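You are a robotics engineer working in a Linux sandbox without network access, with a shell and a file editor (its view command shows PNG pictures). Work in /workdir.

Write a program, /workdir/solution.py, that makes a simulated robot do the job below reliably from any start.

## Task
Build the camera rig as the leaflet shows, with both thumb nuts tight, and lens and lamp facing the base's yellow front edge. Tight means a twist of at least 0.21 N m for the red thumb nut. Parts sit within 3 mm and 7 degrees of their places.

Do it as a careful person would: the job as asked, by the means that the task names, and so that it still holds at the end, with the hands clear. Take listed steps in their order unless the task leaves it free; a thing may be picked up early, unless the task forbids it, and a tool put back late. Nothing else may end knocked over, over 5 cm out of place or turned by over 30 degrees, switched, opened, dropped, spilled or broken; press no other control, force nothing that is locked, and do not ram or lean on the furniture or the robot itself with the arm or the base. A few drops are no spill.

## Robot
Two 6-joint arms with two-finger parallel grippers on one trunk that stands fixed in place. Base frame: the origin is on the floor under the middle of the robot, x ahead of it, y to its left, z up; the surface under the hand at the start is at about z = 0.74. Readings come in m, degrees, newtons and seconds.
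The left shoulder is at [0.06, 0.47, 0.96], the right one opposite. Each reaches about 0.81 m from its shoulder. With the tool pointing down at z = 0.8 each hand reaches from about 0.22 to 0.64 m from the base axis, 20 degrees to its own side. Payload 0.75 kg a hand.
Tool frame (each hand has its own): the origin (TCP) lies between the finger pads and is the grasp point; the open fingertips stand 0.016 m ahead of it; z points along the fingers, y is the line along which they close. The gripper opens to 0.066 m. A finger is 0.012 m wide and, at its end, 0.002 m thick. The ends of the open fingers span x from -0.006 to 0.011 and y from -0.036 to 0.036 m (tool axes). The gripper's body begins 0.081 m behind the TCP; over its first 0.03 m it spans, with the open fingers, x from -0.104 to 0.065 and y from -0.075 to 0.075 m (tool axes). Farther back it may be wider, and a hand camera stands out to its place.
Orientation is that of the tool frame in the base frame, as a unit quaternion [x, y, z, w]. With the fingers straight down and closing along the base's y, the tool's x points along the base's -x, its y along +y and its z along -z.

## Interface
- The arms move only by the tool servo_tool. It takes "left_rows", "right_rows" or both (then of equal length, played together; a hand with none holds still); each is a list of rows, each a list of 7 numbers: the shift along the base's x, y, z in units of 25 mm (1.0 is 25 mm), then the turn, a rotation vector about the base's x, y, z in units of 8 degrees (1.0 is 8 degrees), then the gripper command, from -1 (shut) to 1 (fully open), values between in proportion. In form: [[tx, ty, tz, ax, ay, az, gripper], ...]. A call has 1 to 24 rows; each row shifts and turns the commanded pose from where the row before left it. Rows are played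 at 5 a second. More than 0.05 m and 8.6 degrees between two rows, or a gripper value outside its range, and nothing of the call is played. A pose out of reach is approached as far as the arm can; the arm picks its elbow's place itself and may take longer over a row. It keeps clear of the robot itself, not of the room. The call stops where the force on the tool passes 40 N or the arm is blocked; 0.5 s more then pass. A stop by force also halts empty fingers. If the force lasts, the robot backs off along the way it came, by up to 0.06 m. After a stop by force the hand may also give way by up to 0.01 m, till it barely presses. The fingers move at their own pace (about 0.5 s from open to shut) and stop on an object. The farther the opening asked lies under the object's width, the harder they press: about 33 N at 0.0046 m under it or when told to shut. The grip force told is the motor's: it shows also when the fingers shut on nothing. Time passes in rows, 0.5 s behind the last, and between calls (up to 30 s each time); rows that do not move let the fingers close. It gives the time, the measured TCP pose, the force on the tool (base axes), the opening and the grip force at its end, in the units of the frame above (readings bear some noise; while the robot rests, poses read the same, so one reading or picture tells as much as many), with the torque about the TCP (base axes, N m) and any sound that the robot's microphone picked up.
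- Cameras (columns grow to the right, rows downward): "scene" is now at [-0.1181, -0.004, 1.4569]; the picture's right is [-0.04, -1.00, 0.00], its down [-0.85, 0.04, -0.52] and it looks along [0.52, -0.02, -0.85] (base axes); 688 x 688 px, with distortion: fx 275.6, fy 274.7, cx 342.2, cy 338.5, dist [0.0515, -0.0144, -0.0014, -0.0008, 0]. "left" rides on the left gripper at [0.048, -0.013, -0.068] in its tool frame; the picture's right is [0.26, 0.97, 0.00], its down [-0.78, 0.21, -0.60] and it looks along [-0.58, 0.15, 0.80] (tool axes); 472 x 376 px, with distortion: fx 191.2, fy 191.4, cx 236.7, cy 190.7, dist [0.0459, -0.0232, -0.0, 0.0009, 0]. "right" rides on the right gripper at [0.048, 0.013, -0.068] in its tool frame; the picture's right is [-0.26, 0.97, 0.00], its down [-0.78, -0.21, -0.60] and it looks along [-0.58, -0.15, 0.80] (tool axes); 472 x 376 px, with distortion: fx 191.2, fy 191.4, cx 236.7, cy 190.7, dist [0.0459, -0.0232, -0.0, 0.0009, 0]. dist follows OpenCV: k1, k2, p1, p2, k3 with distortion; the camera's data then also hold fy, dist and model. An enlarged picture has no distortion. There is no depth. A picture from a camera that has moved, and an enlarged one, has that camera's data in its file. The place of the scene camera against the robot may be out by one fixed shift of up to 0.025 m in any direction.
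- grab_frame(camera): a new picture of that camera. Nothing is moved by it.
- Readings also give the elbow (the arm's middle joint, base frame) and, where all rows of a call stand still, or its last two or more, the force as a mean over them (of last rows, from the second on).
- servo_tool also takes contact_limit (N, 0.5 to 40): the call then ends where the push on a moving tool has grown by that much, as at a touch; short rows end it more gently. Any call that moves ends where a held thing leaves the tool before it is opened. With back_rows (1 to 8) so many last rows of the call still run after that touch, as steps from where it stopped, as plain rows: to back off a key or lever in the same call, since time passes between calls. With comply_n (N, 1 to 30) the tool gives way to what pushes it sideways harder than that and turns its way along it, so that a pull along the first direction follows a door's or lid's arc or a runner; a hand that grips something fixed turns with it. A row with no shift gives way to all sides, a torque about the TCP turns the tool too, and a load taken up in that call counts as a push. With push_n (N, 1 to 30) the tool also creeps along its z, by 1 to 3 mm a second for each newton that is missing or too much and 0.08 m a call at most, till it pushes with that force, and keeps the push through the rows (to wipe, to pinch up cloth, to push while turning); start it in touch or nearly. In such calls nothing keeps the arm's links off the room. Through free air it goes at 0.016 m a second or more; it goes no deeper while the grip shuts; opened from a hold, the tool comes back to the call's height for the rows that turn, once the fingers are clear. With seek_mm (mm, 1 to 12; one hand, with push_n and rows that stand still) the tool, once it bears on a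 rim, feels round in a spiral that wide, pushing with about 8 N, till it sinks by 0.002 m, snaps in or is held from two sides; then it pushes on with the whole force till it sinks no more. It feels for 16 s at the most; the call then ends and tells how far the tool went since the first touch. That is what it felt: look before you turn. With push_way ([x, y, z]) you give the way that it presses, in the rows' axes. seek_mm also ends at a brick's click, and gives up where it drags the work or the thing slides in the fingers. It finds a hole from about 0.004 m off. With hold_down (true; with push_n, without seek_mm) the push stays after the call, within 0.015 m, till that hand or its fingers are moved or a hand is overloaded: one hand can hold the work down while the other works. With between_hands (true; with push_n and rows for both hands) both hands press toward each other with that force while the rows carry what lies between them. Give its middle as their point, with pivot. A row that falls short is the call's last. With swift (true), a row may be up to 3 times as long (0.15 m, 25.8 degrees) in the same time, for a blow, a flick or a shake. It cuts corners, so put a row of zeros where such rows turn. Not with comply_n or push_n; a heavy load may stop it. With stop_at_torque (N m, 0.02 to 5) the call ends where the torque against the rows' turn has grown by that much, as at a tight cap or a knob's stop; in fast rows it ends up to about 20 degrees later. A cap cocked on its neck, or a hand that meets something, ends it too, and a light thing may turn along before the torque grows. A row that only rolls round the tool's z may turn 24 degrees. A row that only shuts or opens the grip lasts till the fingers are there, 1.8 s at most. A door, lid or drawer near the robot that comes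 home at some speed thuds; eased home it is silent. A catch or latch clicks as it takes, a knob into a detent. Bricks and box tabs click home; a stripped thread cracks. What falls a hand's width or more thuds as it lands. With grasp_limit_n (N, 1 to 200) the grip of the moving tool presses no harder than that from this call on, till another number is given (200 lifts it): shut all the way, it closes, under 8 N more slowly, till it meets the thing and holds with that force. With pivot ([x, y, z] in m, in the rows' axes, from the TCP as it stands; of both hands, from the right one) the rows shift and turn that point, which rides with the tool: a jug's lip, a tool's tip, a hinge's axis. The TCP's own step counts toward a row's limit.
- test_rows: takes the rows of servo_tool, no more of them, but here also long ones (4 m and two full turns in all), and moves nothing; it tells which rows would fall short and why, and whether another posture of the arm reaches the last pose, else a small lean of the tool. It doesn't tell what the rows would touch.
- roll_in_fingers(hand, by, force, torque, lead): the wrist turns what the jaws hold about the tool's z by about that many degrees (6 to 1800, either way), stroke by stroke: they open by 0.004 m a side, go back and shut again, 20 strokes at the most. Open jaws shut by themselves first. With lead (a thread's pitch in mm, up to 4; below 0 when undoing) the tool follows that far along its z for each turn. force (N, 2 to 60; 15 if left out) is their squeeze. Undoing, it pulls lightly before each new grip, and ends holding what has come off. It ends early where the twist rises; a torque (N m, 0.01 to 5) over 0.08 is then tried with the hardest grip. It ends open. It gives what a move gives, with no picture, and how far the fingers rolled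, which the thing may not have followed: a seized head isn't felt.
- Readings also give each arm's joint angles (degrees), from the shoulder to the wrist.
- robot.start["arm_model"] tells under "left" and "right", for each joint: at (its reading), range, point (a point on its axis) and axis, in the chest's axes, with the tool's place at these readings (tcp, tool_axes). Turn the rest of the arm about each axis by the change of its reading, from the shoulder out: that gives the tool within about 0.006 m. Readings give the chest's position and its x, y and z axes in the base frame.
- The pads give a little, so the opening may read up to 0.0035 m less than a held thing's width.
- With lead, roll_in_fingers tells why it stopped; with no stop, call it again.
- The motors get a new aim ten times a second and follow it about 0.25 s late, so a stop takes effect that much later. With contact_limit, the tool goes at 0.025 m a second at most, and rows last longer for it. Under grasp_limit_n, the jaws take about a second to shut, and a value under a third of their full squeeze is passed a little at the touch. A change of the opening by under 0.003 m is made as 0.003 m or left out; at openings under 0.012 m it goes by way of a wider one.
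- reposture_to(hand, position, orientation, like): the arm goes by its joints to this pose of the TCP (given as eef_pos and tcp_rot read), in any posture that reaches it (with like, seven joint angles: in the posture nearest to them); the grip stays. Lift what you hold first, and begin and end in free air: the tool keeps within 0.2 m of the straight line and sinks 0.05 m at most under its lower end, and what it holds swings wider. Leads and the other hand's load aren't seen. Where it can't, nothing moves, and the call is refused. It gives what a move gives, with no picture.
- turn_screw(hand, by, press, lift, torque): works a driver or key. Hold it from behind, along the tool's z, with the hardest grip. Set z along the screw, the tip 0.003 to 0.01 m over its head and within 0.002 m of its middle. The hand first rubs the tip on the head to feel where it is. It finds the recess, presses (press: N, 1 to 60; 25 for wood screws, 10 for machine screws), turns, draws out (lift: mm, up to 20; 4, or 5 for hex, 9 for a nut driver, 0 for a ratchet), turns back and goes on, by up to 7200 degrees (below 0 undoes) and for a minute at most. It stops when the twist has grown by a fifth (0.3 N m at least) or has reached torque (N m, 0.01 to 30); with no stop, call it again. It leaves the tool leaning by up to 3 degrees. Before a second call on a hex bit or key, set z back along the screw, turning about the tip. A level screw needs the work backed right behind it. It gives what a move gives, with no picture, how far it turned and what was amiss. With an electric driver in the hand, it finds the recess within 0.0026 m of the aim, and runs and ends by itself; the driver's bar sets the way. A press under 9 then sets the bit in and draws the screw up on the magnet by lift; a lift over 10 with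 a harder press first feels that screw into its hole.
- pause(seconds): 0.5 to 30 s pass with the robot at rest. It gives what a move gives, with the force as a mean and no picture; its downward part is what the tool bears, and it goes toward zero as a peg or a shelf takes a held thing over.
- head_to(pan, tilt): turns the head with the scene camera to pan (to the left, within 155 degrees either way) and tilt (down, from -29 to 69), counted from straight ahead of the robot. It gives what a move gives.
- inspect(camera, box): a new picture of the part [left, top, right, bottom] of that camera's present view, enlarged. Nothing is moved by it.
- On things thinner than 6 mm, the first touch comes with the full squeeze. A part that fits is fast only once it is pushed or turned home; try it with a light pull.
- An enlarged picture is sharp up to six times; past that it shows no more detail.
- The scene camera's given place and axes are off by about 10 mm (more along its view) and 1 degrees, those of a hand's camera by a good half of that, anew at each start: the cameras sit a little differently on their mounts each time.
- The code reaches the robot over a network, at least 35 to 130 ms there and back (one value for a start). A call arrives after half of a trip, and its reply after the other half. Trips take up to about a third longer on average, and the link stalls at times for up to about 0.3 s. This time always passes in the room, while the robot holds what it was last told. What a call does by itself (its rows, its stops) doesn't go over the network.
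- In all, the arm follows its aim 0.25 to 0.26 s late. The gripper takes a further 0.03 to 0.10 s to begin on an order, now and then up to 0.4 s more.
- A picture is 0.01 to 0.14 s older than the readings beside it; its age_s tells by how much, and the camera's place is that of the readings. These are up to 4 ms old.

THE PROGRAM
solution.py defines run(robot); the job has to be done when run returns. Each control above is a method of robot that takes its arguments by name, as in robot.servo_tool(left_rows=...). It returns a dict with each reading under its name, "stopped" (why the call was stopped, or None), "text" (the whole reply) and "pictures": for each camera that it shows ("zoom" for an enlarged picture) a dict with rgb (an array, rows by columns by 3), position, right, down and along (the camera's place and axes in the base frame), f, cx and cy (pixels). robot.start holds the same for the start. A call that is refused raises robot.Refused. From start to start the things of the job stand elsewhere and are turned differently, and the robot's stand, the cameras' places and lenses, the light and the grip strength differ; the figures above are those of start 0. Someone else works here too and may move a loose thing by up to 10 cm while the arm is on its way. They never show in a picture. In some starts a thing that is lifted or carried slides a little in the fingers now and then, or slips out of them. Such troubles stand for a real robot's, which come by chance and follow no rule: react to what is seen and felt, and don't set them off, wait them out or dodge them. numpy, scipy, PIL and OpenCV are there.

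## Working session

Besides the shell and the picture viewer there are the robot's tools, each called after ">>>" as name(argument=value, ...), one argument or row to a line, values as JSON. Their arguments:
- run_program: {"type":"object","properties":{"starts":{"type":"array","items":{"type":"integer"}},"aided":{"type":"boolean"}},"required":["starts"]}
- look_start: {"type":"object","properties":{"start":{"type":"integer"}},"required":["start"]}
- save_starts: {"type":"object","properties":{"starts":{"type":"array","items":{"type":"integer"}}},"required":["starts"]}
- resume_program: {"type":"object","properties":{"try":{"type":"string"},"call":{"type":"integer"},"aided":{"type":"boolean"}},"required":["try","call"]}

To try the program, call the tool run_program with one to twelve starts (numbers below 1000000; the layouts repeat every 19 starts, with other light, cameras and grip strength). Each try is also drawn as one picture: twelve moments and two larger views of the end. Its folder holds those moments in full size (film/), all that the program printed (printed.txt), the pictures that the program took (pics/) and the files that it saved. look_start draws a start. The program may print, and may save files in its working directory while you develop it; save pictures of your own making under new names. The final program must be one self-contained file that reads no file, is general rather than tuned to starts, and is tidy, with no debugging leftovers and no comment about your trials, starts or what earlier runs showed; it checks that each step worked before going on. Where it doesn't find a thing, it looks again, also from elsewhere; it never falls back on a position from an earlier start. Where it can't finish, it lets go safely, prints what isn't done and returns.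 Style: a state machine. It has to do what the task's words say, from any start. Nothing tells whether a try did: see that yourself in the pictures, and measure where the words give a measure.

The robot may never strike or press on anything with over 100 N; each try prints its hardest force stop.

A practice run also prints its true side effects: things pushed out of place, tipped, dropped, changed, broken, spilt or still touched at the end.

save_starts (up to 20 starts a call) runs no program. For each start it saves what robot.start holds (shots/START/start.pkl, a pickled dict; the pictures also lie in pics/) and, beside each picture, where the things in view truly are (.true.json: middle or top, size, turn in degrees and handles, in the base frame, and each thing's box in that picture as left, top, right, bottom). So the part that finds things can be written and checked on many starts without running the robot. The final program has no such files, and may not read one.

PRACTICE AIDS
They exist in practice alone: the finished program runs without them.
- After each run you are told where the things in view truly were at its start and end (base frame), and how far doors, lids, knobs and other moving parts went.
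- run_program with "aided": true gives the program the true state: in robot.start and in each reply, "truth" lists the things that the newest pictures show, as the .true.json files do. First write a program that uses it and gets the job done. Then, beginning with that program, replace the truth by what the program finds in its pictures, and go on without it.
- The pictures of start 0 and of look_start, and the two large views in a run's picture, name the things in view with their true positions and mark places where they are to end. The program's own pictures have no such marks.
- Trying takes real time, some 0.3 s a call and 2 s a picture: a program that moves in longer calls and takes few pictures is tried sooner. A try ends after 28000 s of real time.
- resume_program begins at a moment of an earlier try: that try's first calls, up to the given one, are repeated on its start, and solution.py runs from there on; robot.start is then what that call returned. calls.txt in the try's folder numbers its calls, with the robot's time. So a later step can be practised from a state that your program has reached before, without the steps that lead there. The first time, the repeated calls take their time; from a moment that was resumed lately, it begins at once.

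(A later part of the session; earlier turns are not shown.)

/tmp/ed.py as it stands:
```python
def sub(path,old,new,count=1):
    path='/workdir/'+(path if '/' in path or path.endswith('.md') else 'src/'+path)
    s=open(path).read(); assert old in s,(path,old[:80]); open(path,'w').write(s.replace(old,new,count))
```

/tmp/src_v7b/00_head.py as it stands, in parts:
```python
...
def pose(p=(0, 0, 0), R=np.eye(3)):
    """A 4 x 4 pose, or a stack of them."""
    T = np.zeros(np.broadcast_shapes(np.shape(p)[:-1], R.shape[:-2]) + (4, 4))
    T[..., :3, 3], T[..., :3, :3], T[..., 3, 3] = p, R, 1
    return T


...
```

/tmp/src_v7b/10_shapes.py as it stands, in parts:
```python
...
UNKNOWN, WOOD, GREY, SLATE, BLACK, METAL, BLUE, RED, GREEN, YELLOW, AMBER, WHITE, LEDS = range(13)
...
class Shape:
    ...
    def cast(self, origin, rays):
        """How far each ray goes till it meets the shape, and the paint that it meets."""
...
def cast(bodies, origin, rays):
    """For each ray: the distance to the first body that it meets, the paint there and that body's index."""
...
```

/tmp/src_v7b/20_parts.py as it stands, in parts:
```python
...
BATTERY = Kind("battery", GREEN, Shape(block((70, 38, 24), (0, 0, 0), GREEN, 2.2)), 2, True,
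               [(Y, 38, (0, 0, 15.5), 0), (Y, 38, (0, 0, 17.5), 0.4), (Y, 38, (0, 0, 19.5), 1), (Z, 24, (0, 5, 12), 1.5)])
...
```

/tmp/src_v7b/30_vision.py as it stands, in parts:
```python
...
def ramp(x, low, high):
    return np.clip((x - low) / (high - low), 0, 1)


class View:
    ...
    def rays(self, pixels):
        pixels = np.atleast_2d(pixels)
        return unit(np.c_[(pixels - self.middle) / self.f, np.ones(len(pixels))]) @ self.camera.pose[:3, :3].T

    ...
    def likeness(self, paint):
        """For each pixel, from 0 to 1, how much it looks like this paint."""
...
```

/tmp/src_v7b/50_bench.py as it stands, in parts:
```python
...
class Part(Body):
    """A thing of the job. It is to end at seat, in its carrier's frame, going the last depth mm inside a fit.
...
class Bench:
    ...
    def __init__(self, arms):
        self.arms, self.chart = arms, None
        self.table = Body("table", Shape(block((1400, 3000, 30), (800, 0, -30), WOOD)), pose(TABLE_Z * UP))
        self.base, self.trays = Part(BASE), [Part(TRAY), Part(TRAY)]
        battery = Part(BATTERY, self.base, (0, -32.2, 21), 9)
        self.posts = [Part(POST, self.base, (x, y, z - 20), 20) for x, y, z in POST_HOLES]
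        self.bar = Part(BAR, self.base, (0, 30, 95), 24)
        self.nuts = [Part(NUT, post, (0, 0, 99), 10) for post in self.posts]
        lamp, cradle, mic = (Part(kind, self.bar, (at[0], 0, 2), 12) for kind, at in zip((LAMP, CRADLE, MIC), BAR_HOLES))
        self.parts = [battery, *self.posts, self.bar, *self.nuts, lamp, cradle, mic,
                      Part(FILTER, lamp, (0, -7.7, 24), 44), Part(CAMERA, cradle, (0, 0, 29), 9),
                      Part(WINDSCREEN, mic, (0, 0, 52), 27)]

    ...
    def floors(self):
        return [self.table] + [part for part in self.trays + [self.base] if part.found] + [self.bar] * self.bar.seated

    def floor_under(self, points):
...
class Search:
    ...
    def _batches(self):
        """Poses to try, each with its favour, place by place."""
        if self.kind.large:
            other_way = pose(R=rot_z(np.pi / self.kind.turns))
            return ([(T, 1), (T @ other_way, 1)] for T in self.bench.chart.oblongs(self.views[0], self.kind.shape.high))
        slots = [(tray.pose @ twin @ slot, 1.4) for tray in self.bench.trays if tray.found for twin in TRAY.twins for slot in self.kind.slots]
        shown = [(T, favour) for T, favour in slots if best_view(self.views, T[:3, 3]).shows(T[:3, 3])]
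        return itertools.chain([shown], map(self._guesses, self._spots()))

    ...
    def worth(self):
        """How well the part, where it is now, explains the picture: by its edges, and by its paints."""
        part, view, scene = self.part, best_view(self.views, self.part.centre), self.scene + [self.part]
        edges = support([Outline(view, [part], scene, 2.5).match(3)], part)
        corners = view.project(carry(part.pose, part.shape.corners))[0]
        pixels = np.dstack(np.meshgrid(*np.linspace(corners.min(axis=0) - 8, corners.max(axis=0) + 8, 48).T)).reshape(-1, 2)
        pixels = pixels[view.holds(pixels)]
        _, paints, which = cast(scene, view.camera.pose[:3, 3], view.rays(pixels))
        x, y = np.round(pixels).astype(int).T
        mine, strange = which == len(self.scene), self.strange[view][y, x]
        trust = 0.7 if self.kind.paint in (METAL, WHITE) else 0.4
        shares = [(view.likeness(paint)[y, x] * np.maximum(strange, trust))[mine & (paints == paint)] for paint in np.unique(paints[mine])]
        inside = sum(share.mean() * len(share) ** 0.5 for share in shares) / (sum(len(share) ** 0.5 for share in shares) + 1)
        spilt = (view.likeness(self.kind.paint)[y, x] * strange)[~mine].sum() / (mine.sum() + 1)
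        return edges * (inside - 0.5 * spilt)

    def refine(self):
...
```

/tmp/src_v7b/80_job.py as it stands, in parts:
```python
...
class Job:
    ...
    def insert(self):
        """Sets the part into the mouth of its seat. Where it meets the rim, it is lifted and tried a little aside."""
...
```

```bash
cd /workdir && cat src/30_vision.py; cat dev/t_drop.py
```

```text
# ---------------------------------------------------------------- pictures and edge fitting

def paint_steps():
    """The change of log colour that is sure to show between two paints; shading may hide the rest."""
    f = np.log(PAINT + 15)
    step = f[:, None] - f[None]
    light = step.mean(axis=2, keepdims=True)
    doubt = np.where((np.arange(len(f))[:, None] == METAL) | (np.arange(len(f)) == METAL), 0.75, 0.5)[..., None]
    step = step - light + np.sign(light) * np.maximum(np.abs(light) - doubt, 0)
    step[UNKNOWN] = step[:, UNKNOWN] = 0
    return step * (norm(step) > 0.2)[..., None]


PAINT_STEP = paint_steps()
HUES = {BLUE: (218, 18, 0.4), RED: (358, 14, 0.3), GREEN: (141, 25, 0.25), YELLOW: (52, 9, 0.5), AMBER: (35, 9, 0.55)}


def ramp(x, low, high):
    return np.clip((x - low) / (high - low), 0, 1)


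class View:
    """A picture without distortion, and the camera body that took it."""

    def __init__(self, camera, rgb, f, cx, cy):
        self.camera, self.rgb, self.f, self.middle = camera, rgb, f, np.array([cx, cy])
        self.size = np.array(rgb.shape[1::-1])
        self.image = cv2.GaussianBlur(rgb.astype(np.float32), (0, 0), 0.7)
        self._maps = {}

    def reduced(self, times):
        if times <= 1:
            return self
        if ("reduced", times) not in self._maps:
            w, h = self.size // times
            small = cv2.resize(self.rgb[:h * times, :w * times], (w, h), interpolation=cv2.INTER_AREA)
            self._maps["reduced", times] = View(self.camera, small, self.f / times, *((self.middle + 0.5) / times - 0.5))
        return self._maps["reduced", times]

    def project(self, points):
        T = self.camera.pose
        local = (points - T[:3, 3]) @ T[:3, :3]
        return local[..., :2] / np.maximum(local[..., 2:], 1e-4) * self.f + self.middle, local[..., 2]

    def rays(self, pixels):
        pixels = np.atleast_2d(pixels)
        return unit(np.c_[(pixels - self.middle) / self.f, np.ones(len(pixels))]) @ self.camera.pose[:3, :3].T

    def on_level(self, pixels, z):
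        origin, rays = self.camera.pose[:3, 3], self.rays(pixels)
        return origin + rays * ((z - origin[2]) / np.minimum(rays[:, 2], -1e-3))[:, None]

    def holds(self, pixels, margin=0):
        return np.all((pixels >= margin) & (pixels <= self.size - 1 - margin), axis=-1)

    def shows(self, point):
        return self.holds(self.project(point)[0], 10)

    def likeness(self, paint):
        """For each pixel, from 0 to 1, how much it looks like this paint."""
        if "hsv" not in self._maps:
            self._maps["hsv"] = cv2.split(cv2.cvtColor(self.image, cv2.COLOR_RGB2HSV))
        if paint not in self._maps:
            hue, saturation, value = self._maps["hsv"]
            light = value / max(np.percentile(value[::4, ::4], 85), 130)
            if paint in HUES:
                middle, width, least = HUES[paint]
                like = (ramp(np.abs((hue - middle + 180) % 360 - 180), 1.4 * width, 0.8 * width)
                        * ramp(saturation, least - 0.08, least + 0.08) * ramp(light, 0.15, 0.28))
            elif paint in (BLACK, SLATE):
                like = ramp(light - 0.14 * (paint == SLATE), 0.62, 0.42) * ramp(saturation * light, 0.2, 0.12)
            elif paint == WOOD:
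                like = (ramp(np.abs(hue - 36), 28, 18) * ramp(saturation, 0.08, 0.16)
                        * ramp(saturation, 0.62, 0.52) * ramp(light, 0.35, 0.5))
            elif paint == WHITE:
                like = ramp(saturation, 0.22, 0.12) * ramp(light, 0.45, 0.9)
            elif paint == LEDS:
                like = ramp(light, 0.35, 0.55)
            else:
                like = (1 - self.likeness(WOOD)) * ramp(saturation, 0.38, 0.28) * ramp(light, 0.3, 0.5)
            self._maps[paint] = like.astype(np.float32)
        return self._maps[paint]

    def ridges(self):
        """Eight maps of edge strength, one for each direction of the edge's normal."""
        if "ridges" not in self._maps:
            logs = np.log(self.image + 15)
            gx, gy = (cv2.Sobel(logs, cv2.CV_32F, *order, scale=0.125) for order in ((1, 0), (0, 1)))
            xx, xy, yy = dot(gx, gx), dot(gx, gy), dot(gy, gy)
            maps = []
            for a in np.arange(8) * np.pi / 4:
                energy = np.maximum((xx - yy) * np.float32(np.cos(a)) + xy * np.float32(2 * np.sin(a)) - 0.3 * (xx + yy), 0)
                maps.append(cv2.GaussianBlur(energy / (energy + 0.003), (0, 0), 0.7))
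            self._maps["ridges"] = np.array(maps)
        return self._maps["ridges"]


def best_view(views, point):
    return min(views, key=lambda view: np.abs(view.project(point)[0] / view.size - 0.5).max())


class Outline:
    """Points on those edges of some bodies that a view should show. Right behind a black edge may be a yet darker shadow."""

    def __init__(self, view, bodies, scene, spacing=6.0, most=400):
        origin = view.camera.pose[:3, 3]
        rows = np.concatenate([self._edge_points(view, body, index, spacing, most) for index, body in enumerate(bodies)])
        to = rows[:, 9:12] - origin
        far, behind, _ = cast(scene, origin, unit(to))
        seen = far > norm(to) - 2.5 * MM
        behind[(far < norm(to) + 8 * MM) & (rows[:, 12] == BLACK) & (behind != BLACK)] = UNKNOWN
        rows, behind = rows[seen], behind[seen]
        self.view, self.bodies = view, bodies
        self.points, self.paint, self.owner = rows[:, :3], rows[:, 12].astype(int), rows[:, 13].astype(int)
        self.rim, self.source = rows[:, 14] > 0, rows[:, 15:]
        self.behind = np.where(self.rim, behind, self.paint)
        self.pixels, self.depth = view.project(self.points)
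        along = unit(view.project(self.points + rows[:, 3:6] * 1e-4)[0] - self.pixels)
        self.normals = along[:, ::-1] * [1, -1]
        outward = view.project(self.points + rows[:, 6:9] * 1e-4)[0] - self.pixels
        self.normals[dot(self.normals, outward) < 0] *= -1
        self.facing = np.c_[self.normals, -dot(self.normals, self.pixels - view.middle) / view.f] @ view.camera.pose[:3, :3].T

    @staticmethod
    def _edge_points(view, body, index, spacing, most):
        T = body.pose
        eye = carry(inv(T), view.camera.pose[:3, 3])
        edges = body.shape.edges
        sight = eye - edges[:, :3]
        front, other = dot(sight, edges[:, 6:9]) > 0, dot(sight, edges[:, 9:12]) > 0
        sharp = dot(edges[:, 6:9], edges[:, 9:12]) < 0.87
        rim = (front != other) & (edges[:, 14] == 0)
        chosen = np.flatnonzero(rim | (front & other & sharp))
        along = edges[chosen, 3:6] - edges[chosen, :3]
        sight = sight[chosen] - along / 2
        ends = np.r_[0, np.cumsum(norm(np.cross(along, unit(sight))) * view.f / np.maximum(norm(sight), 0.04))]
        marks = np.arange(spacing / 2, ends[-1], spacing)
        k = np.searchsorted(ends, marks) - 1
        share = (marks - ends[k]) / (ends[k + 1] - ends[k])
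        points = edges[chosen[k], :3] + along[k] * share[:, None]
        pixels, depth = view.project(carry(T, points))
        keep = np.flatnonzero(view.holds(pixels, 3) & (depth > 0.02))
        if len(keep) > most:
            keep = keep[np.linspace(0, len(keep) - 1, most).astype(int)]
        k, points, share = k[keep], points[keep], share[keep]
        rows, rim, along = edges[chosen[k]], rim[chosen[k]], unit(along[k])
        between = rows[:, 6:9] + rows[:, 9:12]
        outward = unit(np.cross(along, eye - points))
        outward = np.where(rim[:, None], outward * np.sign(dot(outward, between))[:, None], unit(between))
        core = points - rows[:, 12:13] * between / (1 + dot(rows[:, 6:9], rows[:, 9:12]))[:, None]
        R = T[:3, :3].T
        return np.c_[carry(T, core + rows[:, 12:13] * outward), along @ R, outward @ R,
                     carry(T, points + 0.5 * MM * outward), rows[:, 13], np.full(len(k), index), rim, chosen[k], share]

    def match(self, reach, keep=4):
        """Looks along each point's normal for the picture's best edges: their offsets and their worth. Shading does not count."""
        count = len(self.points)
        self.step = PAINT_STEP[self.behind, self.paint]
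        self.offsets, self.worth = np.zeros((count, keep)), np.zeros((count, keep))
        if count == 0:
            return self
        s = np.arange(-reach - 5, reach + 6)
        along = self.normals[:, ::-1] * [1, -1]
        line = self.pixels[:, None] + s[:, None] * self.normals[:, None]
        strips = [cv2.remap(self.view.image, (line + side * along[:, None]).astype(np.float32), None,
                            cv2.INTER_LINEAR, borderMode=cv2.BORDER_REPLICATE) for side in (-2.0, 0.0, 2.0)]
        profile = sum(strips) / 3
        slope = (profile[:, 2:] - profile[:, :-2]) / 2
        skew = (strips[2] - strips[0])[:, 5:-5] / 4
        strength = norm(slope[:, 3:-3])
        middle = strength[:, 1:-1]
        peak = (middle >= strength[:, :-2]) & (middle > strength[:, 2:])
        level = (profile[:, 3:-7] + profile[:, 7:-3]) / 2 + 15
        change = slope[:, 4:-4] / level
        shading = np.maximum(np.minimum(*(dot(near / level, unit(change)) for near in (slope[:, :-8], slope[:, 8:]))), 0)
        contrast = np.maximum(norm(change) - norm(skew / level) - 1.5 * shading, 0)
        expected = norm(self.step)[:, None]
        worth = peak * contrast ** 2 / (contrast ** 2 + (0.035 + 0.05 * expected) ** 2)
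        worth *= np.where(expected > 0, ramp(dot(unit(change), unit(self.step)[:, None]), -0.35, 0.35), 1)
        best = np.argsort(-worth * np.exp(-0.5 * (s[5:-5] / reach) ** 2), axis=1)[:, :keep]
        before, top, after = (np.take_along_axis(strength, best + k, axis=1) for k in range(3))
        fine = np.clip((after - before) / (2 * (2 * top - before - after) + 1e-6), -0.5, 0.5)
        self.offsets, self.worth = best - reach + fine, np.take_along_axis(worth, best, axis=1)
        return self

    def jacobian(self, free):
        """How far each point moves along its normal, in pixels, as the free bodies shift and turn."""
        view, pull = self.view, self.facing * (self.view.f / self.depth)[:, None]
        J = np.zeros((len(pull), 6 * len(free)))
        for k, body in enumerate(free):
            sign = np.array([body in b.lineage() for b in self.bodies], float)[self.owner] - (body in view.camera.lineage())
            if sign.any():
                R = np.eye(3) if body.parent is None else body.parent.pose[:3, :3]
                J[:, 6 * k:6 * k + 6] = np.c_[pull @ R, np.cross(self.points - body.pose[:3, 3], pull) @ R] * sign[:, None]
        return J

    def agreement(self, width=1.3):
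        """For each point, from 0 to 1, how well the picture has an edge there."""
        width = np.hypot(width, 0.25 * MM * self.view.f / self.depth)[:, None]
        return (self.worth * np.exp(-0.5 * (self.offsets / width) ** 2)).max(axis=1, initial=0)

    def evidence(self, body):
        """Two sums over the directions that a body's edges fix: of the edges that the picture bears out, and of all."""
        weight = np.where(norm(self.step) > 0, 1.0, np.where(self.rim & (self.paint != self.behind), 0.6, 0.2))
        weight *= self.owner == self.bodies.index(body)
        facing = unit(self.facing)
        return np.array([facing.T @ (facing * share[:, None]) for share in (weight * self.agreement(), weight)])


def support(outlines, body):
    """The share of a body's edges that the pictures bear out."""
    borne, expected = sum((o.evidence(body) for o in outlines if body in o.bodies), np.zeros((2, 3, 3)))
    return np.trace(borne) / (np.trace(expected) + 1e-6)


def firmness(outlines, *bodies):
    """As support, for the direction in which it is least: a body that lies off along its length has little of it."""
    borne, expected = sum((o.evidence(body) for o in outlines for body in bodies if body in o.bodies),
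                          np.array([1.2, 2])[:, None, None] * np.eye(3))
    return np.linalg.eigvals(np.linalg.solve(expected, borne)).real.min()


class Prior:
    """Where a body is expected in its parent's frame, and by how much (mm, degrees about a pivot) that may be out."""

    def __init__(self, body, shift=0.0, turn=0.0, at=None, pivot=None, covariance=None):
        self.body, self.at = body, body.local.copy() if at is None else at
        spread = np.diag(np.r_[np.broadcast_to(shift, 3) * MM, np.broadcast_to(turn, 3) * DEG])
        if pivot is not None:
            spread[3:, :3] = np.cross(spread[3:, 3:], self.at[:3, 3] - pivot)
        self.covariance = spread.T @ spread if covariance is None else covariance


class Fit:
    """Moves the priors' bodies till their edges and those of the other shown bodies lie on the pictures' edges.

    A shot is (view, bodies to fit, all bodies in the way); a stage is (reduction of the pictures, reach of the search in pixels).
    """

    def __init__(self, shots, priors, stages=((2, 8), (1, 6), (1, 3)), most=400):
        self.free = [prior.body for prior in priors]
        weight = np.zeros((6 * len(priors),) * 2)
        for k, prior in enumerate(priors):
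            weight[6 * k:6 * k + 6, 6 * k:6 * k + 6] = inv(prior.covariance)
        for reduction, reach in stages:
            outlines = [Outline(view.reduced(reduction), bodies, scene, 5.0, most).match(reach) for view, bodies, scene in shots]
            astray = np.concatenate([difference(prior.body.local, prior.at) for prior in priors])
            move = self._solve(outlines, weight, astray, reach)
            for body, d in zip(self.free, move.reshape(-1, 6)):
                body.local = nudged(body.local, d)
        self.outlines = outlines
        for outline in outlines:
            outline.offsets = outline.offsets - (outline.jacobian(self.free) @ move)[:, None]

    def _solve(self, outlines, weight, astray, reach):
        J = np.concatenate([o.jacobian(self.free) for o in outlines])
        offsets = np.concatenate([o.offsets for o in outlines])
        worth = np.concatenate([o.worth for o in outlines])
        scale = np.concatenate([o.view.f / o.depth for o in outlines]) * MM
        trust = 1 / (1.2 ** 2 + (0.5 * scale) ** 2)
        move = np.zeros(len(astray))
        for width in np.geomspace(0.6 * reach, max(0.2 * reach, 0.8), 9):
            miss = offsets - (J @ move)[:, None]
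            share = worth * np.exp(-0.5 * miss ** 2 / (width ** 2 + (0.15 * scale[:, None]) ** 2))
            share *= trust[:, None] / (share.sum(axis=1, keepdims=True) + 0.25)
            self.information = J.T @ (J * share.sum(axis=1)[:, None]) + weight
            move = move + np.linalg.solve(self.information, J.T @ (share * miss).sum(axis=1) - weight @ (astray + move))
        return move

    def agreement(self):
        return np.concatenate([[0]] + [o.agreement() for o in self.outlines]).mean()

    def covariance(self, body):
        k = 6 * self.free.index(body)
        return np.linalg.inv(self.information)[k:k + 6, k:k + 6]


def slide_scores(outline, reach, roll=0.0):
    """How well an outline, rolled about its middle, suits the picture at each shift within reach."""
    view = outline.view
    turn = rot_z(roll)[:2, :2]
    middle = outline.pixels.mean(axis=0)
    pixels, normals = (outline.pixels - middle) @ turn.T + middle, outline.normals @ turn.T

    def windows(key, maps):
        if ("windows", key, reach) not in view._maps:
            padded = np.pad(maps, [(0, 0)] * (maps.ndim - 2) + [(reach, reach)] * 2)
            view._maps["windows", key, reach] = sliding_window_view(padded, (2 * reach + 1,) * 2, axis=(-2, -1))
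        return view._maps["windows", key, reach]

    def spots(at):
        return tuple(np.clip(np.round(at), 0, view.size - 1).astype(int).T[::-1])

    clear = outline.rim & (outline.paint != outline.behind)
    weight = np.where(clear, 1, 0.35).astype(np.float32)
    direction = np.round(np.arctan2(normals[:, 1], normals[:, 0]) * 8 / np.pi).astype(int) % 8
    scores = np.tensordot(weight, windows("ridges", view.ridges())[(direction,) + spots(pixels)], 1)
    for paint in np.unique(outline.paint[clear]):
        k = clear & (outline.paint == paint)
        like = windows(paint, view.likeness(paint))
        inside = like[spots(pixels[k] - 1.5 * normals[k])]
        scores += 0.7 * (inside * (1 - like[spots(pixels[k] + 1.5 * normals[k])])).sum(axis=0)
    return scores / (weight.sum() + 0.7 * clear.sum() + 2)


def best_slide(outline, reach, rolls=(0.0,)):
    """The best score, with its shift in pixels and its roll; near shifts are slightly preferred."""
    if len(outline.points) < 6:
        return 0.0, np.zeros(2), 0.0
    s = np.arange(-reach, reach + 1)
    favour = 1 - 0.1 * (s[:, None] ** 2 + s ** 2) / reach ** 2
    found = []
    for roll in rolls:
        scores = slide_scores(outline, reach, roll) * favour
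        y, x = np.unravel_index(scores.argmax(), scores.shape)
        found.append((scores[y, x], np.array([s[x], s[y]], float), roll))
    return max(found, key=lambda f: f[0])


def aim_camera(view, bodies, scene, mover, reach, reduction=2):
    """Turns mover, which carries the view's camera, about that camera till the bodies lie on their pictures."""
    small = view.reduced(reduction)
    outline = Outline(small, bodies, scene, 4.0, 250 // len(bodies) + 30)
    score, shift, roll = best_slide(outline, int(reach * small.f) + 2, np.array([0, -0.4, 0.4]) * reach)
    if score > 0:
        middle, eye = outline.pixels.mean(axis=0), view.camera.pose[:3, 3]
        wanted, seen = small.rays(middle)[0], small.rays(middle + shift)[0]
        R = rot_exp(-roll * wanted) @ turn_onto(seen, wanted)
        mover.put(pose(eye - R @ eye, R) @ mover.pose, mover.parent)
    return score
"""surveys that followed a drop: what the search makes of the dropped part"""
from jobs import *
from looks import _NAMES
import re
def cases(pat=''):
    for f in sorted(glob.glob('/workdir/runs/02[69]*/out.txt')+glob.glob('/workdir/runs/03*/out.txt')):
        t=open(f).read(); run=f.split('/')[-2]
        for m in re.finditer(r'FORCED DROP (\w+)',t):
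            s=re.search(r'survey (S\d+)',t[m.end():])
            if s and re.search(pat,run+' '+m[1]): yield run,s[1],m[1]
def load(run,S):
    job,tiles,truth=undump('/workdir/runs/%s/looks/%s.pkl'%(run,S),FR)
    for p in job.bench.parts+job.bench.trays+[job.bench.base]: p.__dict__.setdefault('handled',True)
    return job,tiles,truth
if __name__=='__main__':
  for run,S,name in cases(sys.argv[1]):
    job,tiles,truth=load(run,S); B=job.bench; part=job.part
    if part.found: continue
    tb=[t for t in truth if 'base' in t['name']][0]; sh=B.base.centre-tb['centre']
    ts=[t for t in truth if t['name']==_NAMES[name] and not any(p is not part and p.kind is part.kind and norm(p.centre-sh-t['centre'])<.015 for p in B.parts)]
    if not ts: continue
    c=ts[0]['centre']+sh; se=Search(B,part,tiles); log=[]; rf=se.refine
    def refine(): w=rf(); log.append((w,norm(part.centre-c)/MM,angle_between(part.pose[:3,2],UP)/DEG)); return w
    se.refine=refine; w=se.run()
    sp=[norm((s-c)[:2])/MM for s in se._spots()]
    print(run[4:],name,'tilt',ts[0]['tilt'],'best %.2f err %.0f'%(w,norm(part.centre-c)/MM),'near:',' '.join('%.2f/%.0f/%.0f'%l for l in sorted(log,key=lambda l:l[1])[:3]),'n',len(log),'spot',int(np.argmin(sp)),'%.0f'%min(sp),flush=True)
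```

```bash
cd /workdir && cat > /tmp/e1.py <<'EOF'
import sys; sys.path.insert(0,'/tmp')
from ed import sub
sub('50_bench.py','''        _, paints, which = cast(scene, view.camera.pose[:3, 3], view.rays(pixels))
        x, y = np.round(pixels).astype(int).T
        mine, strange = which == len(self.scene), self.strange[view][y, x]
        trust = 0.7 if self.kind.paint in (METAL, WHITE) else 0.4
        shares = [(view.likeness(paint)[y, x] * np.maximum(strange, trust))[mine & (paints == paint)] for paint in np.unique(paints[mine])]
''','''        (far, paints, _), (farther, behind, _) = (cast(some, view.camera.pose[:3, 3], view.rays(pixels)) for some in ([part], self.scene))
        x, y = np.round(pixels).astype(int).T
        mine, strange = far < farther, self.strange[view][y, x]
        trust = (0.7 if self.kind.paint in (METAL, WHITE) else 0.4) * (behind != paints)
        shares = [(view.likeness(paint)[y, x] * np.maximum(strange, trust))[mine & (paints == paint)] for paint in np.unique(paints[mine])]
''')
sub('50_bench.py','''        return edges * (inside - 0.5 * spilt)
''','''        return edges * max(inside - 0.5 * spilt, 0) * ramp(mine.sum() / (np.isfinite(far).sum() + 1), 0.15, 0.6)
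''')
sub('50_bench.py','''        shown = [(T, favour) for T, favour in slots if''','''        slots += [(self.part.home, 1.2)] * (self.part.handled and self.part.carrier.found)
        shown = [(T, favour) for T, favour in slots if''')
sub('50_bench.py','''        return [self.table] + [part for part in self.trays + [self.base] if part.found] + [self.bar] * self.bar.seated
''','''        return ([self.table] + [part for part in self.trays + [self.base] if part.found]
                + [part for part in (self.battery, self.bar) if part.seated])
''')
sub('50_bench.py','''        battery = Part(BATTERY''','''        self.battery = Part(BATTERY''')
sub('50_bench.py','''self.parts = [battery,''','''self.parts = [self.battery,''')
EOF
python3 /tmp/e1.py; grep -n "floors\|floor_under\|level_of" src/*.py; cat dev/jobs.py | head -70
```

```text
src/50_bench.py:81:def level_of(floor):
src/50_bench.py:163:    def floors(self):
src/50_bench.py:167:    def floor_under(self, points):
src/50_bench.py:168:        """The surface under each point, as an index into floors."""
src/50_bench.py:170:        for index, floor in enumerate(self.floors[1:], 1):
src/50_bench.py:177:        floor = self.floors[self.floor_under(carry(T, part.shape.centre)[None])[0]]
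src/50_bench.py:178:        return np.clip(level_of(floor) - carry(T, part.shape.corners)[:, 2].min(), 0, part.kind.sunk)
src/50_bench.py:210:        for floor in self.bench.floors:
src/50_bench.py:211:            here = (which == self.scene.index(floor)) & (met[:, 2] > level_of(floor) - MM) & (self.bench.chart.free(met) > 0.006)
src/50_bench.py:245:        for index in np.unique(bench.floor_under(spot + circle(0.06, 8) @ np.eye(2, 3))):
src/50_bench.py:246:            floor, stances = bench.floors[index], [rest[:2] for rest in kind.rests]
src/50_bench.py:250:                height = level_of(floor) + carry(rest, kind.shape.centre)[2]
src/50_bench.py:256:                    if bench.floor_under(part.centre[None])[0] == index:
src/70_plan.py:254:        grid[:, 2] = np.array([level_of(floor) for floor in bench.floors])[bench.floor_under(grid)]
from looks import *
import sets
class FakeRobot:
    start=pickle.load(open('/workdir/shots/0/start.pkl','rb'))
    class Refused(Exception): pass
FR=FakeRobot()
class Cams:
    def __init__(s,head,V): s.head=head; s.V=V; s.k=0
    def whole(s,c): s.k=0; return s.V[0]
    def close_up(s,c,p): s.k+=1; return s.V[s.k]
CK={}
def job_of(n):
    if n in CK:
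        f=CK[n]
        if not os.path.exists('/workdir/runs/'+f): f=os.path.relpath(min(glob.glob('/workdir/runs/'+f.split('/')[0]+'/ck/*.pkl'),key=lambda f:int(os.path.basename(f)[:-4])),'/workdir/runs')
        old=undump('/workdir/runs/'+f,FR)[0]
    else:
        f='/workdir/dev/cache/job%d.pkl'%n
        if not os.path.exists(f):
            r,head,V,truth=next(sets.sets(['start%d'%({0:38,4:42,5:43,9:47,11:49,13:51,17:55}.get(n,n+19))])); L=dict(truth=truth); job=Job(FR)
            for a in job.arms.values(): a.q=a.joints_for(upright(a,40,0.28,1.08)); a.place_bodies()
            Sight(Cams(head,V),job.bench).survey(); os.makedirs('cache',exist_ok=True)
            b=job.bench.base; tb=[t for t in L['truth'] if 'base' in t['name']][0]
            for a in job.arms.values(): a.error[6:8]=(b.centre-tb['centre'])[:2]; a.place_bodies()
            dump((job,''),f,FR)
        old=undump(f,FR)[0]
    job=Job(FR); job.bench.chart=old.bench.chart
    for p,o in zip([job.bench.base]+job.bench.trays+job.bench.parts,[old.bench.base]+old.bench.trays+old.bench.parts):
        p.local,p.rest,p.found=o.local,o.rest,o.found
    for s in SIDES:
        a=job.arms[s]; a.error=old.arms[s].error.copy(); a.q=a.joints_for(upright(a,40,0.28,1.08)); a.place_bodies()
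    return job
if __name__=='__main__':
    for n in range(19):
        j=job_of(n); B=j.bench
        print(n,[p.name for p in B.parts+B.trays if not p.found],'bar y %.2f'%B.bar.centre[1],[v_(a.error[6:8]*1000,0) for a in j.arms.values()],flush=True)
```

```bash
cd /workdir && cat src/80_job.py
```

```text
# ---------------------------------------------------------------- the job

PITCH, TIGHT = 1.25 * MM, 0.21
STROKE = np.array([-150, 165]) * DEG
PATIENCE = 8
HEAD_AIMS = [(0, 54), (15, 48), (-15, 48)]
FIRST_LOOKS = [(-35, 0.4, 1.0, 0), (-30, 0.44, 0.97, 70), (-45, 0.46, 0.97, -70)]
LOOKOUTS = [(azimuth, out, 1.02, roll) for out, roll in ((0.3, 0), (0.52, 150)) for azimuth in (-55, -25, 5)]


def spread(shift, rise, turn):
    return np.r_[np.array([shift, shift, rise]) * MM, np.full(3, turn * DEG)]


def upright(arm, azimuth, out, height, roll=0):
    """The hand pointing down, at an azimuth that counts away from the other arm."""
    R = rot_z(azimuth * DEG * np.sign(arm.shoulder[1]))
    return pose(arm.shoulder * [1, 1, 0] + R @ [out, 0, height], R @ rot_y(np.pi) @ rot_z(roll * DEG))


class Job:
    """The state machine: each state does one thing, checks it and returns the next state."""

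    def __init__(self, robot):
        self.robot = robot
        self.arms = {side: Arm(robot, side) for side in SIDES}
        self.bench = Bench(self.arms)
        self.cameras = Cameras(robot, self.arms)
        self.sight = Sight(self.cameras, self.bench)
        self.planner = Planner(self.bench)
        self.part, self.move, self.way = self.bench.base, None, None
        self.troubles, self.moves = collections.Counter(), collections.Counter()
        self.tries = self.checks = self.knocks = 0
        self.free_twists = []

    def run(self):
        state = self.prepare
        while state:
            state = self.step(state)

    def step(self, state):
        try:
            return state()
        except (Lost, self.robot.Refused) as trouble:
            self.note(trouble)
            self.knocks += isinstance(trouble, Stopped)
            if state == self.finish:
                return self.report
            return self.recover if self.troubles[self.part] < 2 * PATIENCE else self.finish

    # Small steps that the states share

    def note(self, trouble):
        print(trouble)
        self.troubles[self.part] += 1

    def travel(self, arm, goal):
        for other in self.arms.values():
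            if other is not arm:
                self.park(other)
        arm.swing(self.planner.route(arm, goal))

    def park(self, arm):
        goal = upright(arm, 40, 0.28, 1.08)
        if norm(arm.hand.pose[:3, 3] - goal[:3, 3]) > 0.05:
            arm.swing(self.planner.route(arm, goal))
        if not arm.aim_known:
            arm.regain_aim()

    def survey(self):
        for arm in self.arms.values():
            self.park(arm)
        self.sight.survey()

    def review(self):
        """Takes back the steps whose parts no longer seem to be in their seats, and tells whether there are any."""
        doubtful = self.sight.doubtful()
        for part in doubtful:
            part.done = False
        return bool(doubtful)

    def begin(self, move):
        self.move, self.tries = move, 0
        self.moves[move.part] += 1
        move.part.relabel(move.twin)

    def count_try(self, most, failure):
        self.tries += 1
        if self.tries > most:
            raise Lost(failure)

    def approach(self):
        """Brings the open hand to a little behind its grasp."""
        move = self.move
        move.arm.opening = move.opening
        self.travel(move.arm, backed(move.grip, HOVER))

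    def take(self):
        """Lines the hand up with the part by sight and shuts it on the part."""
        move = self.move
        arm, part = move.arm, move.part
        planned = part.pose
        self.sight.confirm(arm, part)
        if part.kind.apart(part.pose, planned) > 15 * MM or angle_between(part.pose[2, :3], planned[2, :3]) > 10 * DEG:
            raise Lost(f"the {part.name} lies otherwise than it seemed")
        arm.slide(backed(move.grip, 0.02))
        self.sight.confirm(arm, part)
        arm.settle(backed(move.grip, 0.02), PAD, spread(1, 2, 1))
        arm.slide(move.grip, pace=0.006)
        self.sight.look(arm, part)
        arm.settle(move.grip, PAD, spread(1, 1, 1.2))
        self.shut()

    def shut(self):
        move = self.move
        move.arm.set_fingers(move.width - 4 * MM if move.part.kind is WINDSCREEN else 0)
        if not self.holding():
            raise Lost(f"the {move.part.name} is not between the fingers")

    def holding(self):
        arm = self.move.arm
        return arm.width > arm.opening + MM and -5 * MM < arm.width - self.move.width < 2.5 * MM

    def open_up(self):
        arm = self.move.arm
        arm.press(0, PAD)
        arm.held = None
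        arm.set_fingers(self.move.opening)

    def let_go(self):
        self.open_up()
        self.move.arm.slide(backed(self.move.arm.hand.pose, HOVER), pace=0.008)

    def watch(self, slack=1.0):
        """Looks at the held part over its goal. Once it has slid in the fingers, other than downward, it needs a new plan."""
        move = self.move
        if move.spot is not None:
            self.sight.look(move.arm, move.part, slack, move.goal)
        else:
            self.sight.confirm(move.arm, move.part, slack, move.goal)
            slip = np.minimum(move.slip, (np.inf, np.inf, 0))
            if norm(slip) > (4 if move.part.kind is NUT else 8) * MM or angle_between(move.part.local[:3, 2], move.hold[:3, 2]) > 9 * DEG:
                raise Lost(f"the {move.part.name} has slid in the fingers")

    def set_down(self, level, beyond, offset=0):
        """Lines the held part up over its goal by sight, for a dip that meets the goal at this level, and dips beyond that."""
        move = self.move
        arm, tolerance = move.arm, spread(0.6, 2.5, min(1.5, 0.08 / move.part.shape.radius))

        def hover(height):
            meeting = arm.joints_for(shifted(move.over_goal(level), offset))
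            return arm.pose_at(arm.dipped(meeting, move.foot, -np.clip(height, 7 * MM, 10 * MM)))

        arm.slide(hover(8.5 * MM), pace=0.006)
        for _ in range(3):
            self.watch()
            near = np.all(np.abs(arm.miss(hover(move.height - level), move.foot)) < 4 * tolerance)
            for _ in range(2):
                arm.settle(hover(move.height - level), move.foot, tolerance, tries=3)
            if near:
                break
        arm.dip(move.foot, move.height - level + beyond)

    # States

    def prepare(self):
        for arm in self.arms.values():
            arm.regain_aim()
            self.cameras.calibrate(arm)
            arm.swing([arm.joints_for(upright(arm, 40, 0.28, 1.08))])
        return self.locate

    def locate(self):
        """Finds the things with the scene camera, and each hand among them with its own."""
        for thing in self.bench.things:
            thing.found = False
        self.cameras.aim_head(*HEAD_AIMS[self.troubles[self.part] % len(HEAD_AIMS)])
        self.survey()
        if not all(tray.found for tray in self.bench.trays) and self.troubles[self.part] < len(HEAD_AIMS):
            self.note("a tray is not in sight")
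            return self.locate
        for arm in self.arms.values():
            for lookout in FIRST_LOOKS:
                self.travel(arm, upright(arm, *lookout))
                self.sight.register(arm, self.sight.views(arm))
        return self.choose

    def choose(self):
        """Takes up the first step of the leaflet that is not done; the base is first pulled within reach."""
        bench, self.move = self.bench, None
        if self.moves[bench.base] < 6 and not any(part.seated for part in bench.parts):
            move, self.way = Haul(self.planner).plan()
            if move:
                self.begin(move)
                return self.drag
        part = next((part for part in bench.parts if not part.done), None)
        if part is None:
            return self.check
        if part is not self.part:
            self.part, self.planner.spurned = part, []
        if self.troubles[part] >= PATIENCE or self.moves[part] >= 2 * PATIENCE:
            return self.finish
        if not part.found:
            return self.search
        self.begin(self.planner.move_at_seat(part) if part.seated else self.planner.move_for(part))
        return self.revisit if part.seated else self.pick

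    def search(self):
        """Looks for a part with the hands' cameras, from above and from behind. Failing that, it may be in its seat."""
        part, self.part.refuted = self.part, []
        best, place = 0.3, part.pose if part.found else None
        for arm, lookout in itertools.product(self.arms.values(), LOOKOUTS):
            goal = upright(arm, *lookout)
            if best < 0.5 and self.planner.arm_clearance(arm, arm.joints_for(goal[None]), arm.opening) > 0.01:
                self.travel(arm, goal)
                worth = self.sight.seek(arm, part)
                if worth > best:
                    best, place = worth, part.pose
        if place is None:
            part.sit(part.home)
            raise Lost(f"the {part.name} is not in sight")
        part.lay(place)
        part.found = True
        return self.choose

    def drag(self):
        arm, base = self.move.arm, self.bench.base
        self.approach()
        self.take()
        hold = inv(arm.hand.pose) @ base.pose
        arm.tow(base.pose @ inv(self.way[0]) @ self.way @ inv(hold))
        base.put(arm.hand.pose @ hold)
        self.let_go()
        self.survey()
        return self.choose

    def pick(self):
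        move = self.move
        arm, part = move.arm, move.part
        self.approach()
        self.take()
        origin = part.pose
        part.put(origin, arm.hand)
        part.local[1, 3] -= carry(part.local @ inv(move.hold), PAD)[1]
        arm.held, part.handled, self.knocks = part, True, 0
        arm.slide(shifted(arm.hand.pose, move.lift * UP), pace=0.007)
        if move.lift < HOVER:
            arm.slide(backed(arm.hand.pose, HOVER), pace=0.007)
        self.sight.confirm(arm, part, slack=2)
        if move.secure() or move.lift < HOVER:
            return self.carry
        print(f"the {part.name} has slid to the fingertips and is put back")
        move.spot = origin
        return self.lay_down

    def carry(self):
        move = self.move
        arm, part = move.arm, move.part
        if part.kind is NUT and move.spot is None:
            part.seat = part.seat @ pose(R=rot_z(arm.joints_for(move.over_goal(0))[5] - STROKE[0]))
        self.travel(arm, move.over_goal(0.025 if move.spot is not None else part.depth + 0.02))
        self.watch(slack=2)
        return self.insert if move.spot is None else self.lay_down

    def lay_down(self):
        """Sets the part down on a free place, or back into its hole in the tray."""
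        move = self.move
        arm, part = move.arm, move.part
        sunk = self.bench.sunk(part, move.goal)
        self.set_down(sunk, 3 * MM + 0.15 * sunk)
        if 2 * MM < move.height < sunk - 2 * MM:
            arm.slide(move.over_goal(-2 * MM), pace=0.004, touching=True)
        part.lay(shifted(move.goal, (part.pose[:3, 3] - move.goal[:3, 3]) * [1, 1, 0]))
        self.let_go()
        self.sight.confirm(arm, part, slack=2)
        return self.choose

    def insert(self):
        """Sets the part into the mouth of its seat. Where it meets the rim, it is lifted and tried a little aside."""
        move = self.move
        arm, part = move.arm, move.part
        offset = rot_z(self.tries * 2.4)[:, 0] * 0.5 * MM * np.sqrt(max(self.tries - 1, 0))
        self.count_try(9, f"the {part.name} does not go in")
        if move.height < part.depth + 0.008:
            arm.slide(shifted(arm.hand.pose, (part.depth + 0.014 - move.height) * UP), pace=0.006, touching=True)
        self.set_down(part.depth - MM, 6 * MM, offset)
        if part.kind is NUT:
            return self.start_thread
        return self.push_home if move.height < part.depth - 3 * MM else self.insert

    def push_home(self):
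        """Lowers the part for as long as it follows, and presses it where it sticks."""
        move = self.move
        arm, part = move.arm, move.part
        while True:
            height = move.height
            arm.slide(move.over_goal(max(height - 0.012, -0.004)), pace=0.004, touching=True)
            if height < 0.008 or move.height > height - 3 * MM:
                break
        for force in (8, 14, 19, 0):
            self.watch()
            if move.height < 1.8 * MM:
                part.sit(part.pose)
                self.let_go()
                return self.verify
            if move.height > part.depth - 3 * MM:
                break
            arm.press(force, move.foot)
        return self.insert

    def revisit(self):
        self.approach()
        return self.verify

    def verify(self):
        """Checks from the open hand that the part sits in its place."""
        arm, part = self.move.arm, self.move.part
        if not self.sight.look(arm, part, 4, part.home):
            part.lay(part.pose)
            part.found = False
            raise Lost(f"the {part.name} is not in its seat")
        if part.kind is NUT and not part.tight:
            part.proud = np.clip(part.astray()[2], 0, part.depth)
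        if not part.in_place():
            part.lay(part.pose)
            self.note(f"the {part.name} does not sit right")
            return self.choose
        if part.kind is NUT and not part.tight:
            self.take()
            return self.screw
        part.done = True
        return self.choose

    def start_thread(self):
        """Turns the nut while it bears on its stud. The thread has taken if it draws the nut down."""
        move = self.move
        arm, nut = move.arm, move.part
        before = move.height
        arm.roll(STROKE[1])
        drawn = before - move.height
        self.sight.look(arm, nut, 2, move.goal)
        on_stud = norm(nut.astray()[:2]) < 5 * MM and move.height < nut.depth + (0.5 if drawn > 0.6 * MM else -2) * MM
        if not on_stud:
            arm.roll(JOINT_LOW[5])
            arm.press(0, move.foot)
            arm.slide(shifted(arm.hand.pose, 0.008 * UP), touching=True)
            return self.insert
        nut.proud, nut.tight, self.tries = move.height, False, 0
        nut.sit(nut.pose)
        return self.screw

    def screw(self):
        """One stroke on the nut: the open hand winds back, is centred by sight, grips and turns."""
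        move = self.move
        arm, nut = move.arm, move.part
        self.count_try(12, "the nut does not get tight")
        self.open_up()
        arm.roll(STROKE[0])
        self.sight.confirm(arm, nut, slack=2)
        nut.proud = np.clip(nut.astray()[2], 0, nut.depth)
        turn = difference(arm.hand.pose, move.grip)[5]
        nut.relabel(pose(R=rot_z(np.round(turn / (45 * DEG)) * 45 * DEG)))
        arm.settle(pose(nut.pose[:3, 3], rot_z(np.arctan2(nut.pose[1, 0], nut.pose[0, 0]))) @ inv(move.hold), PAD, spread(0.7, 1, 1))
        self.shut()
        before = arm.q[5]
        try:
            arm.roll(STROKE[1], stop_at_torque=0.15)
            self.free_twists.append(arm.twist)
            state = self.screw
        except Stopped:
            state = self.tighten
        self.follow_nut(arm.q[5] - before)
        return state

    def follow_nut(self, turn):
        nut = self.move.part
        nut.proud = max(nut.proud - PITCH * turn / (2 * np.pi), 0)
        nut.local = nut.local @ pose(R=rot_z(-turn))
        nut.local[2, 3] = nut.seat[2, 3] + nut.proud

    def tighten(self):
        """Turns on in small steps till the nut bears well over the twist asked for, or begins to force the fingers apart.

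        The twist is what the motor reads beyond what it read in the free strokes.
        """
        arm, nut = self.move.arm, self.move.part
        friction = np.clip(np.median(self.free_twists or [0.15]), 0.05, 0.25)
        before, width, twist = arm.q[5], arm.width, 0
        for _ in range(25):
            if twist > 1.4 * TIGHT or arm.width > width + 0.7 * MM or arm.aim[5] > JOINT_HIGH[5] or not self.holding():
                break
            arm.roll(arm.aim[5] + (1.5 * TIGHT + friction - arm.twist) / STIFFNESS[5] + 0.2 * DEG)
            twist = max(twist, arm.twist - friction)
        self.follow_nut(arm.q[5] - before)
        if twist < 1.1 * TIGHT or nut.proud > 2.5 * MM:
            return self.screw
        nut.proud, nut.tight = 0, True
        self.let_go()
        return self.verify

    def recover(self):
        """Gets the hand clear and looks over the table again. A part that is still in the hand is carried on."""
        move = self.move
        if move:
            arm, part = move.arm, move.part
            self.planner.spurned.append(arm.hand.pose)
            at_seat = part.carrier and norm(part.astray()[:2]) < 0.02 and part.astray()[2] < part.depth + 0.04
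            arm.set_fingers(arm.opening)
            if arm.held and not part.seated and self.knocks < 2 and arm.width > max(arm.opening + MM, move.width - 0.012):
                arm.withdraw(shifted(arm.hand.pose, (0.03 + part.depth * at_seat) * UP))
                arm.regain_aim()
                self.sight.survey(with_parts=False)
                self.begin(self.planner.move_on(move, self.troubles[part] % 3 > 0 and self.troubles[part] < PATIENCE))
                return self.carry
            if arm.held and at_seat:
                part.sit(part.home)
            elif arm.held:
                part.lay(part.pose)
                part.found = False
            self.open_up()
            arm.withdraw(backed(arm.hand.pose, HOVER))
            self.move = None
        if not self.bench.base.found:
            return self.locate
        self.survey()
        self.review()
        stubborn = self.part.carrier and not self.part.seated and self.troubles[self.part] % 3 == 0
        return self.search if stubborn else self.choose

    def check(self):
        """Looks at the whole rig with the hands out of the way; what seems amiss gets a closer look."""
        for arm in self.arms.values():
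            self.park(arm)
        self.checks += 1
        return self.choose if self.checks < 3 and self.review() else self.finish

    def finish(self):
        for arm in self.arms.values():
            if arm.width < WIDEST - 3 * MM:
                arm.set_fingers(arm.width + 0.01)
            arm.held = None
            self.park(arm)
        return self.report

    def report(self):
        left = [part.name for part in self.bench.parts if not part.done]
        print("Not done: " + ", ".join(left) if left else "The rig is built.")


def run(robot):
    Job(robot).run()
```

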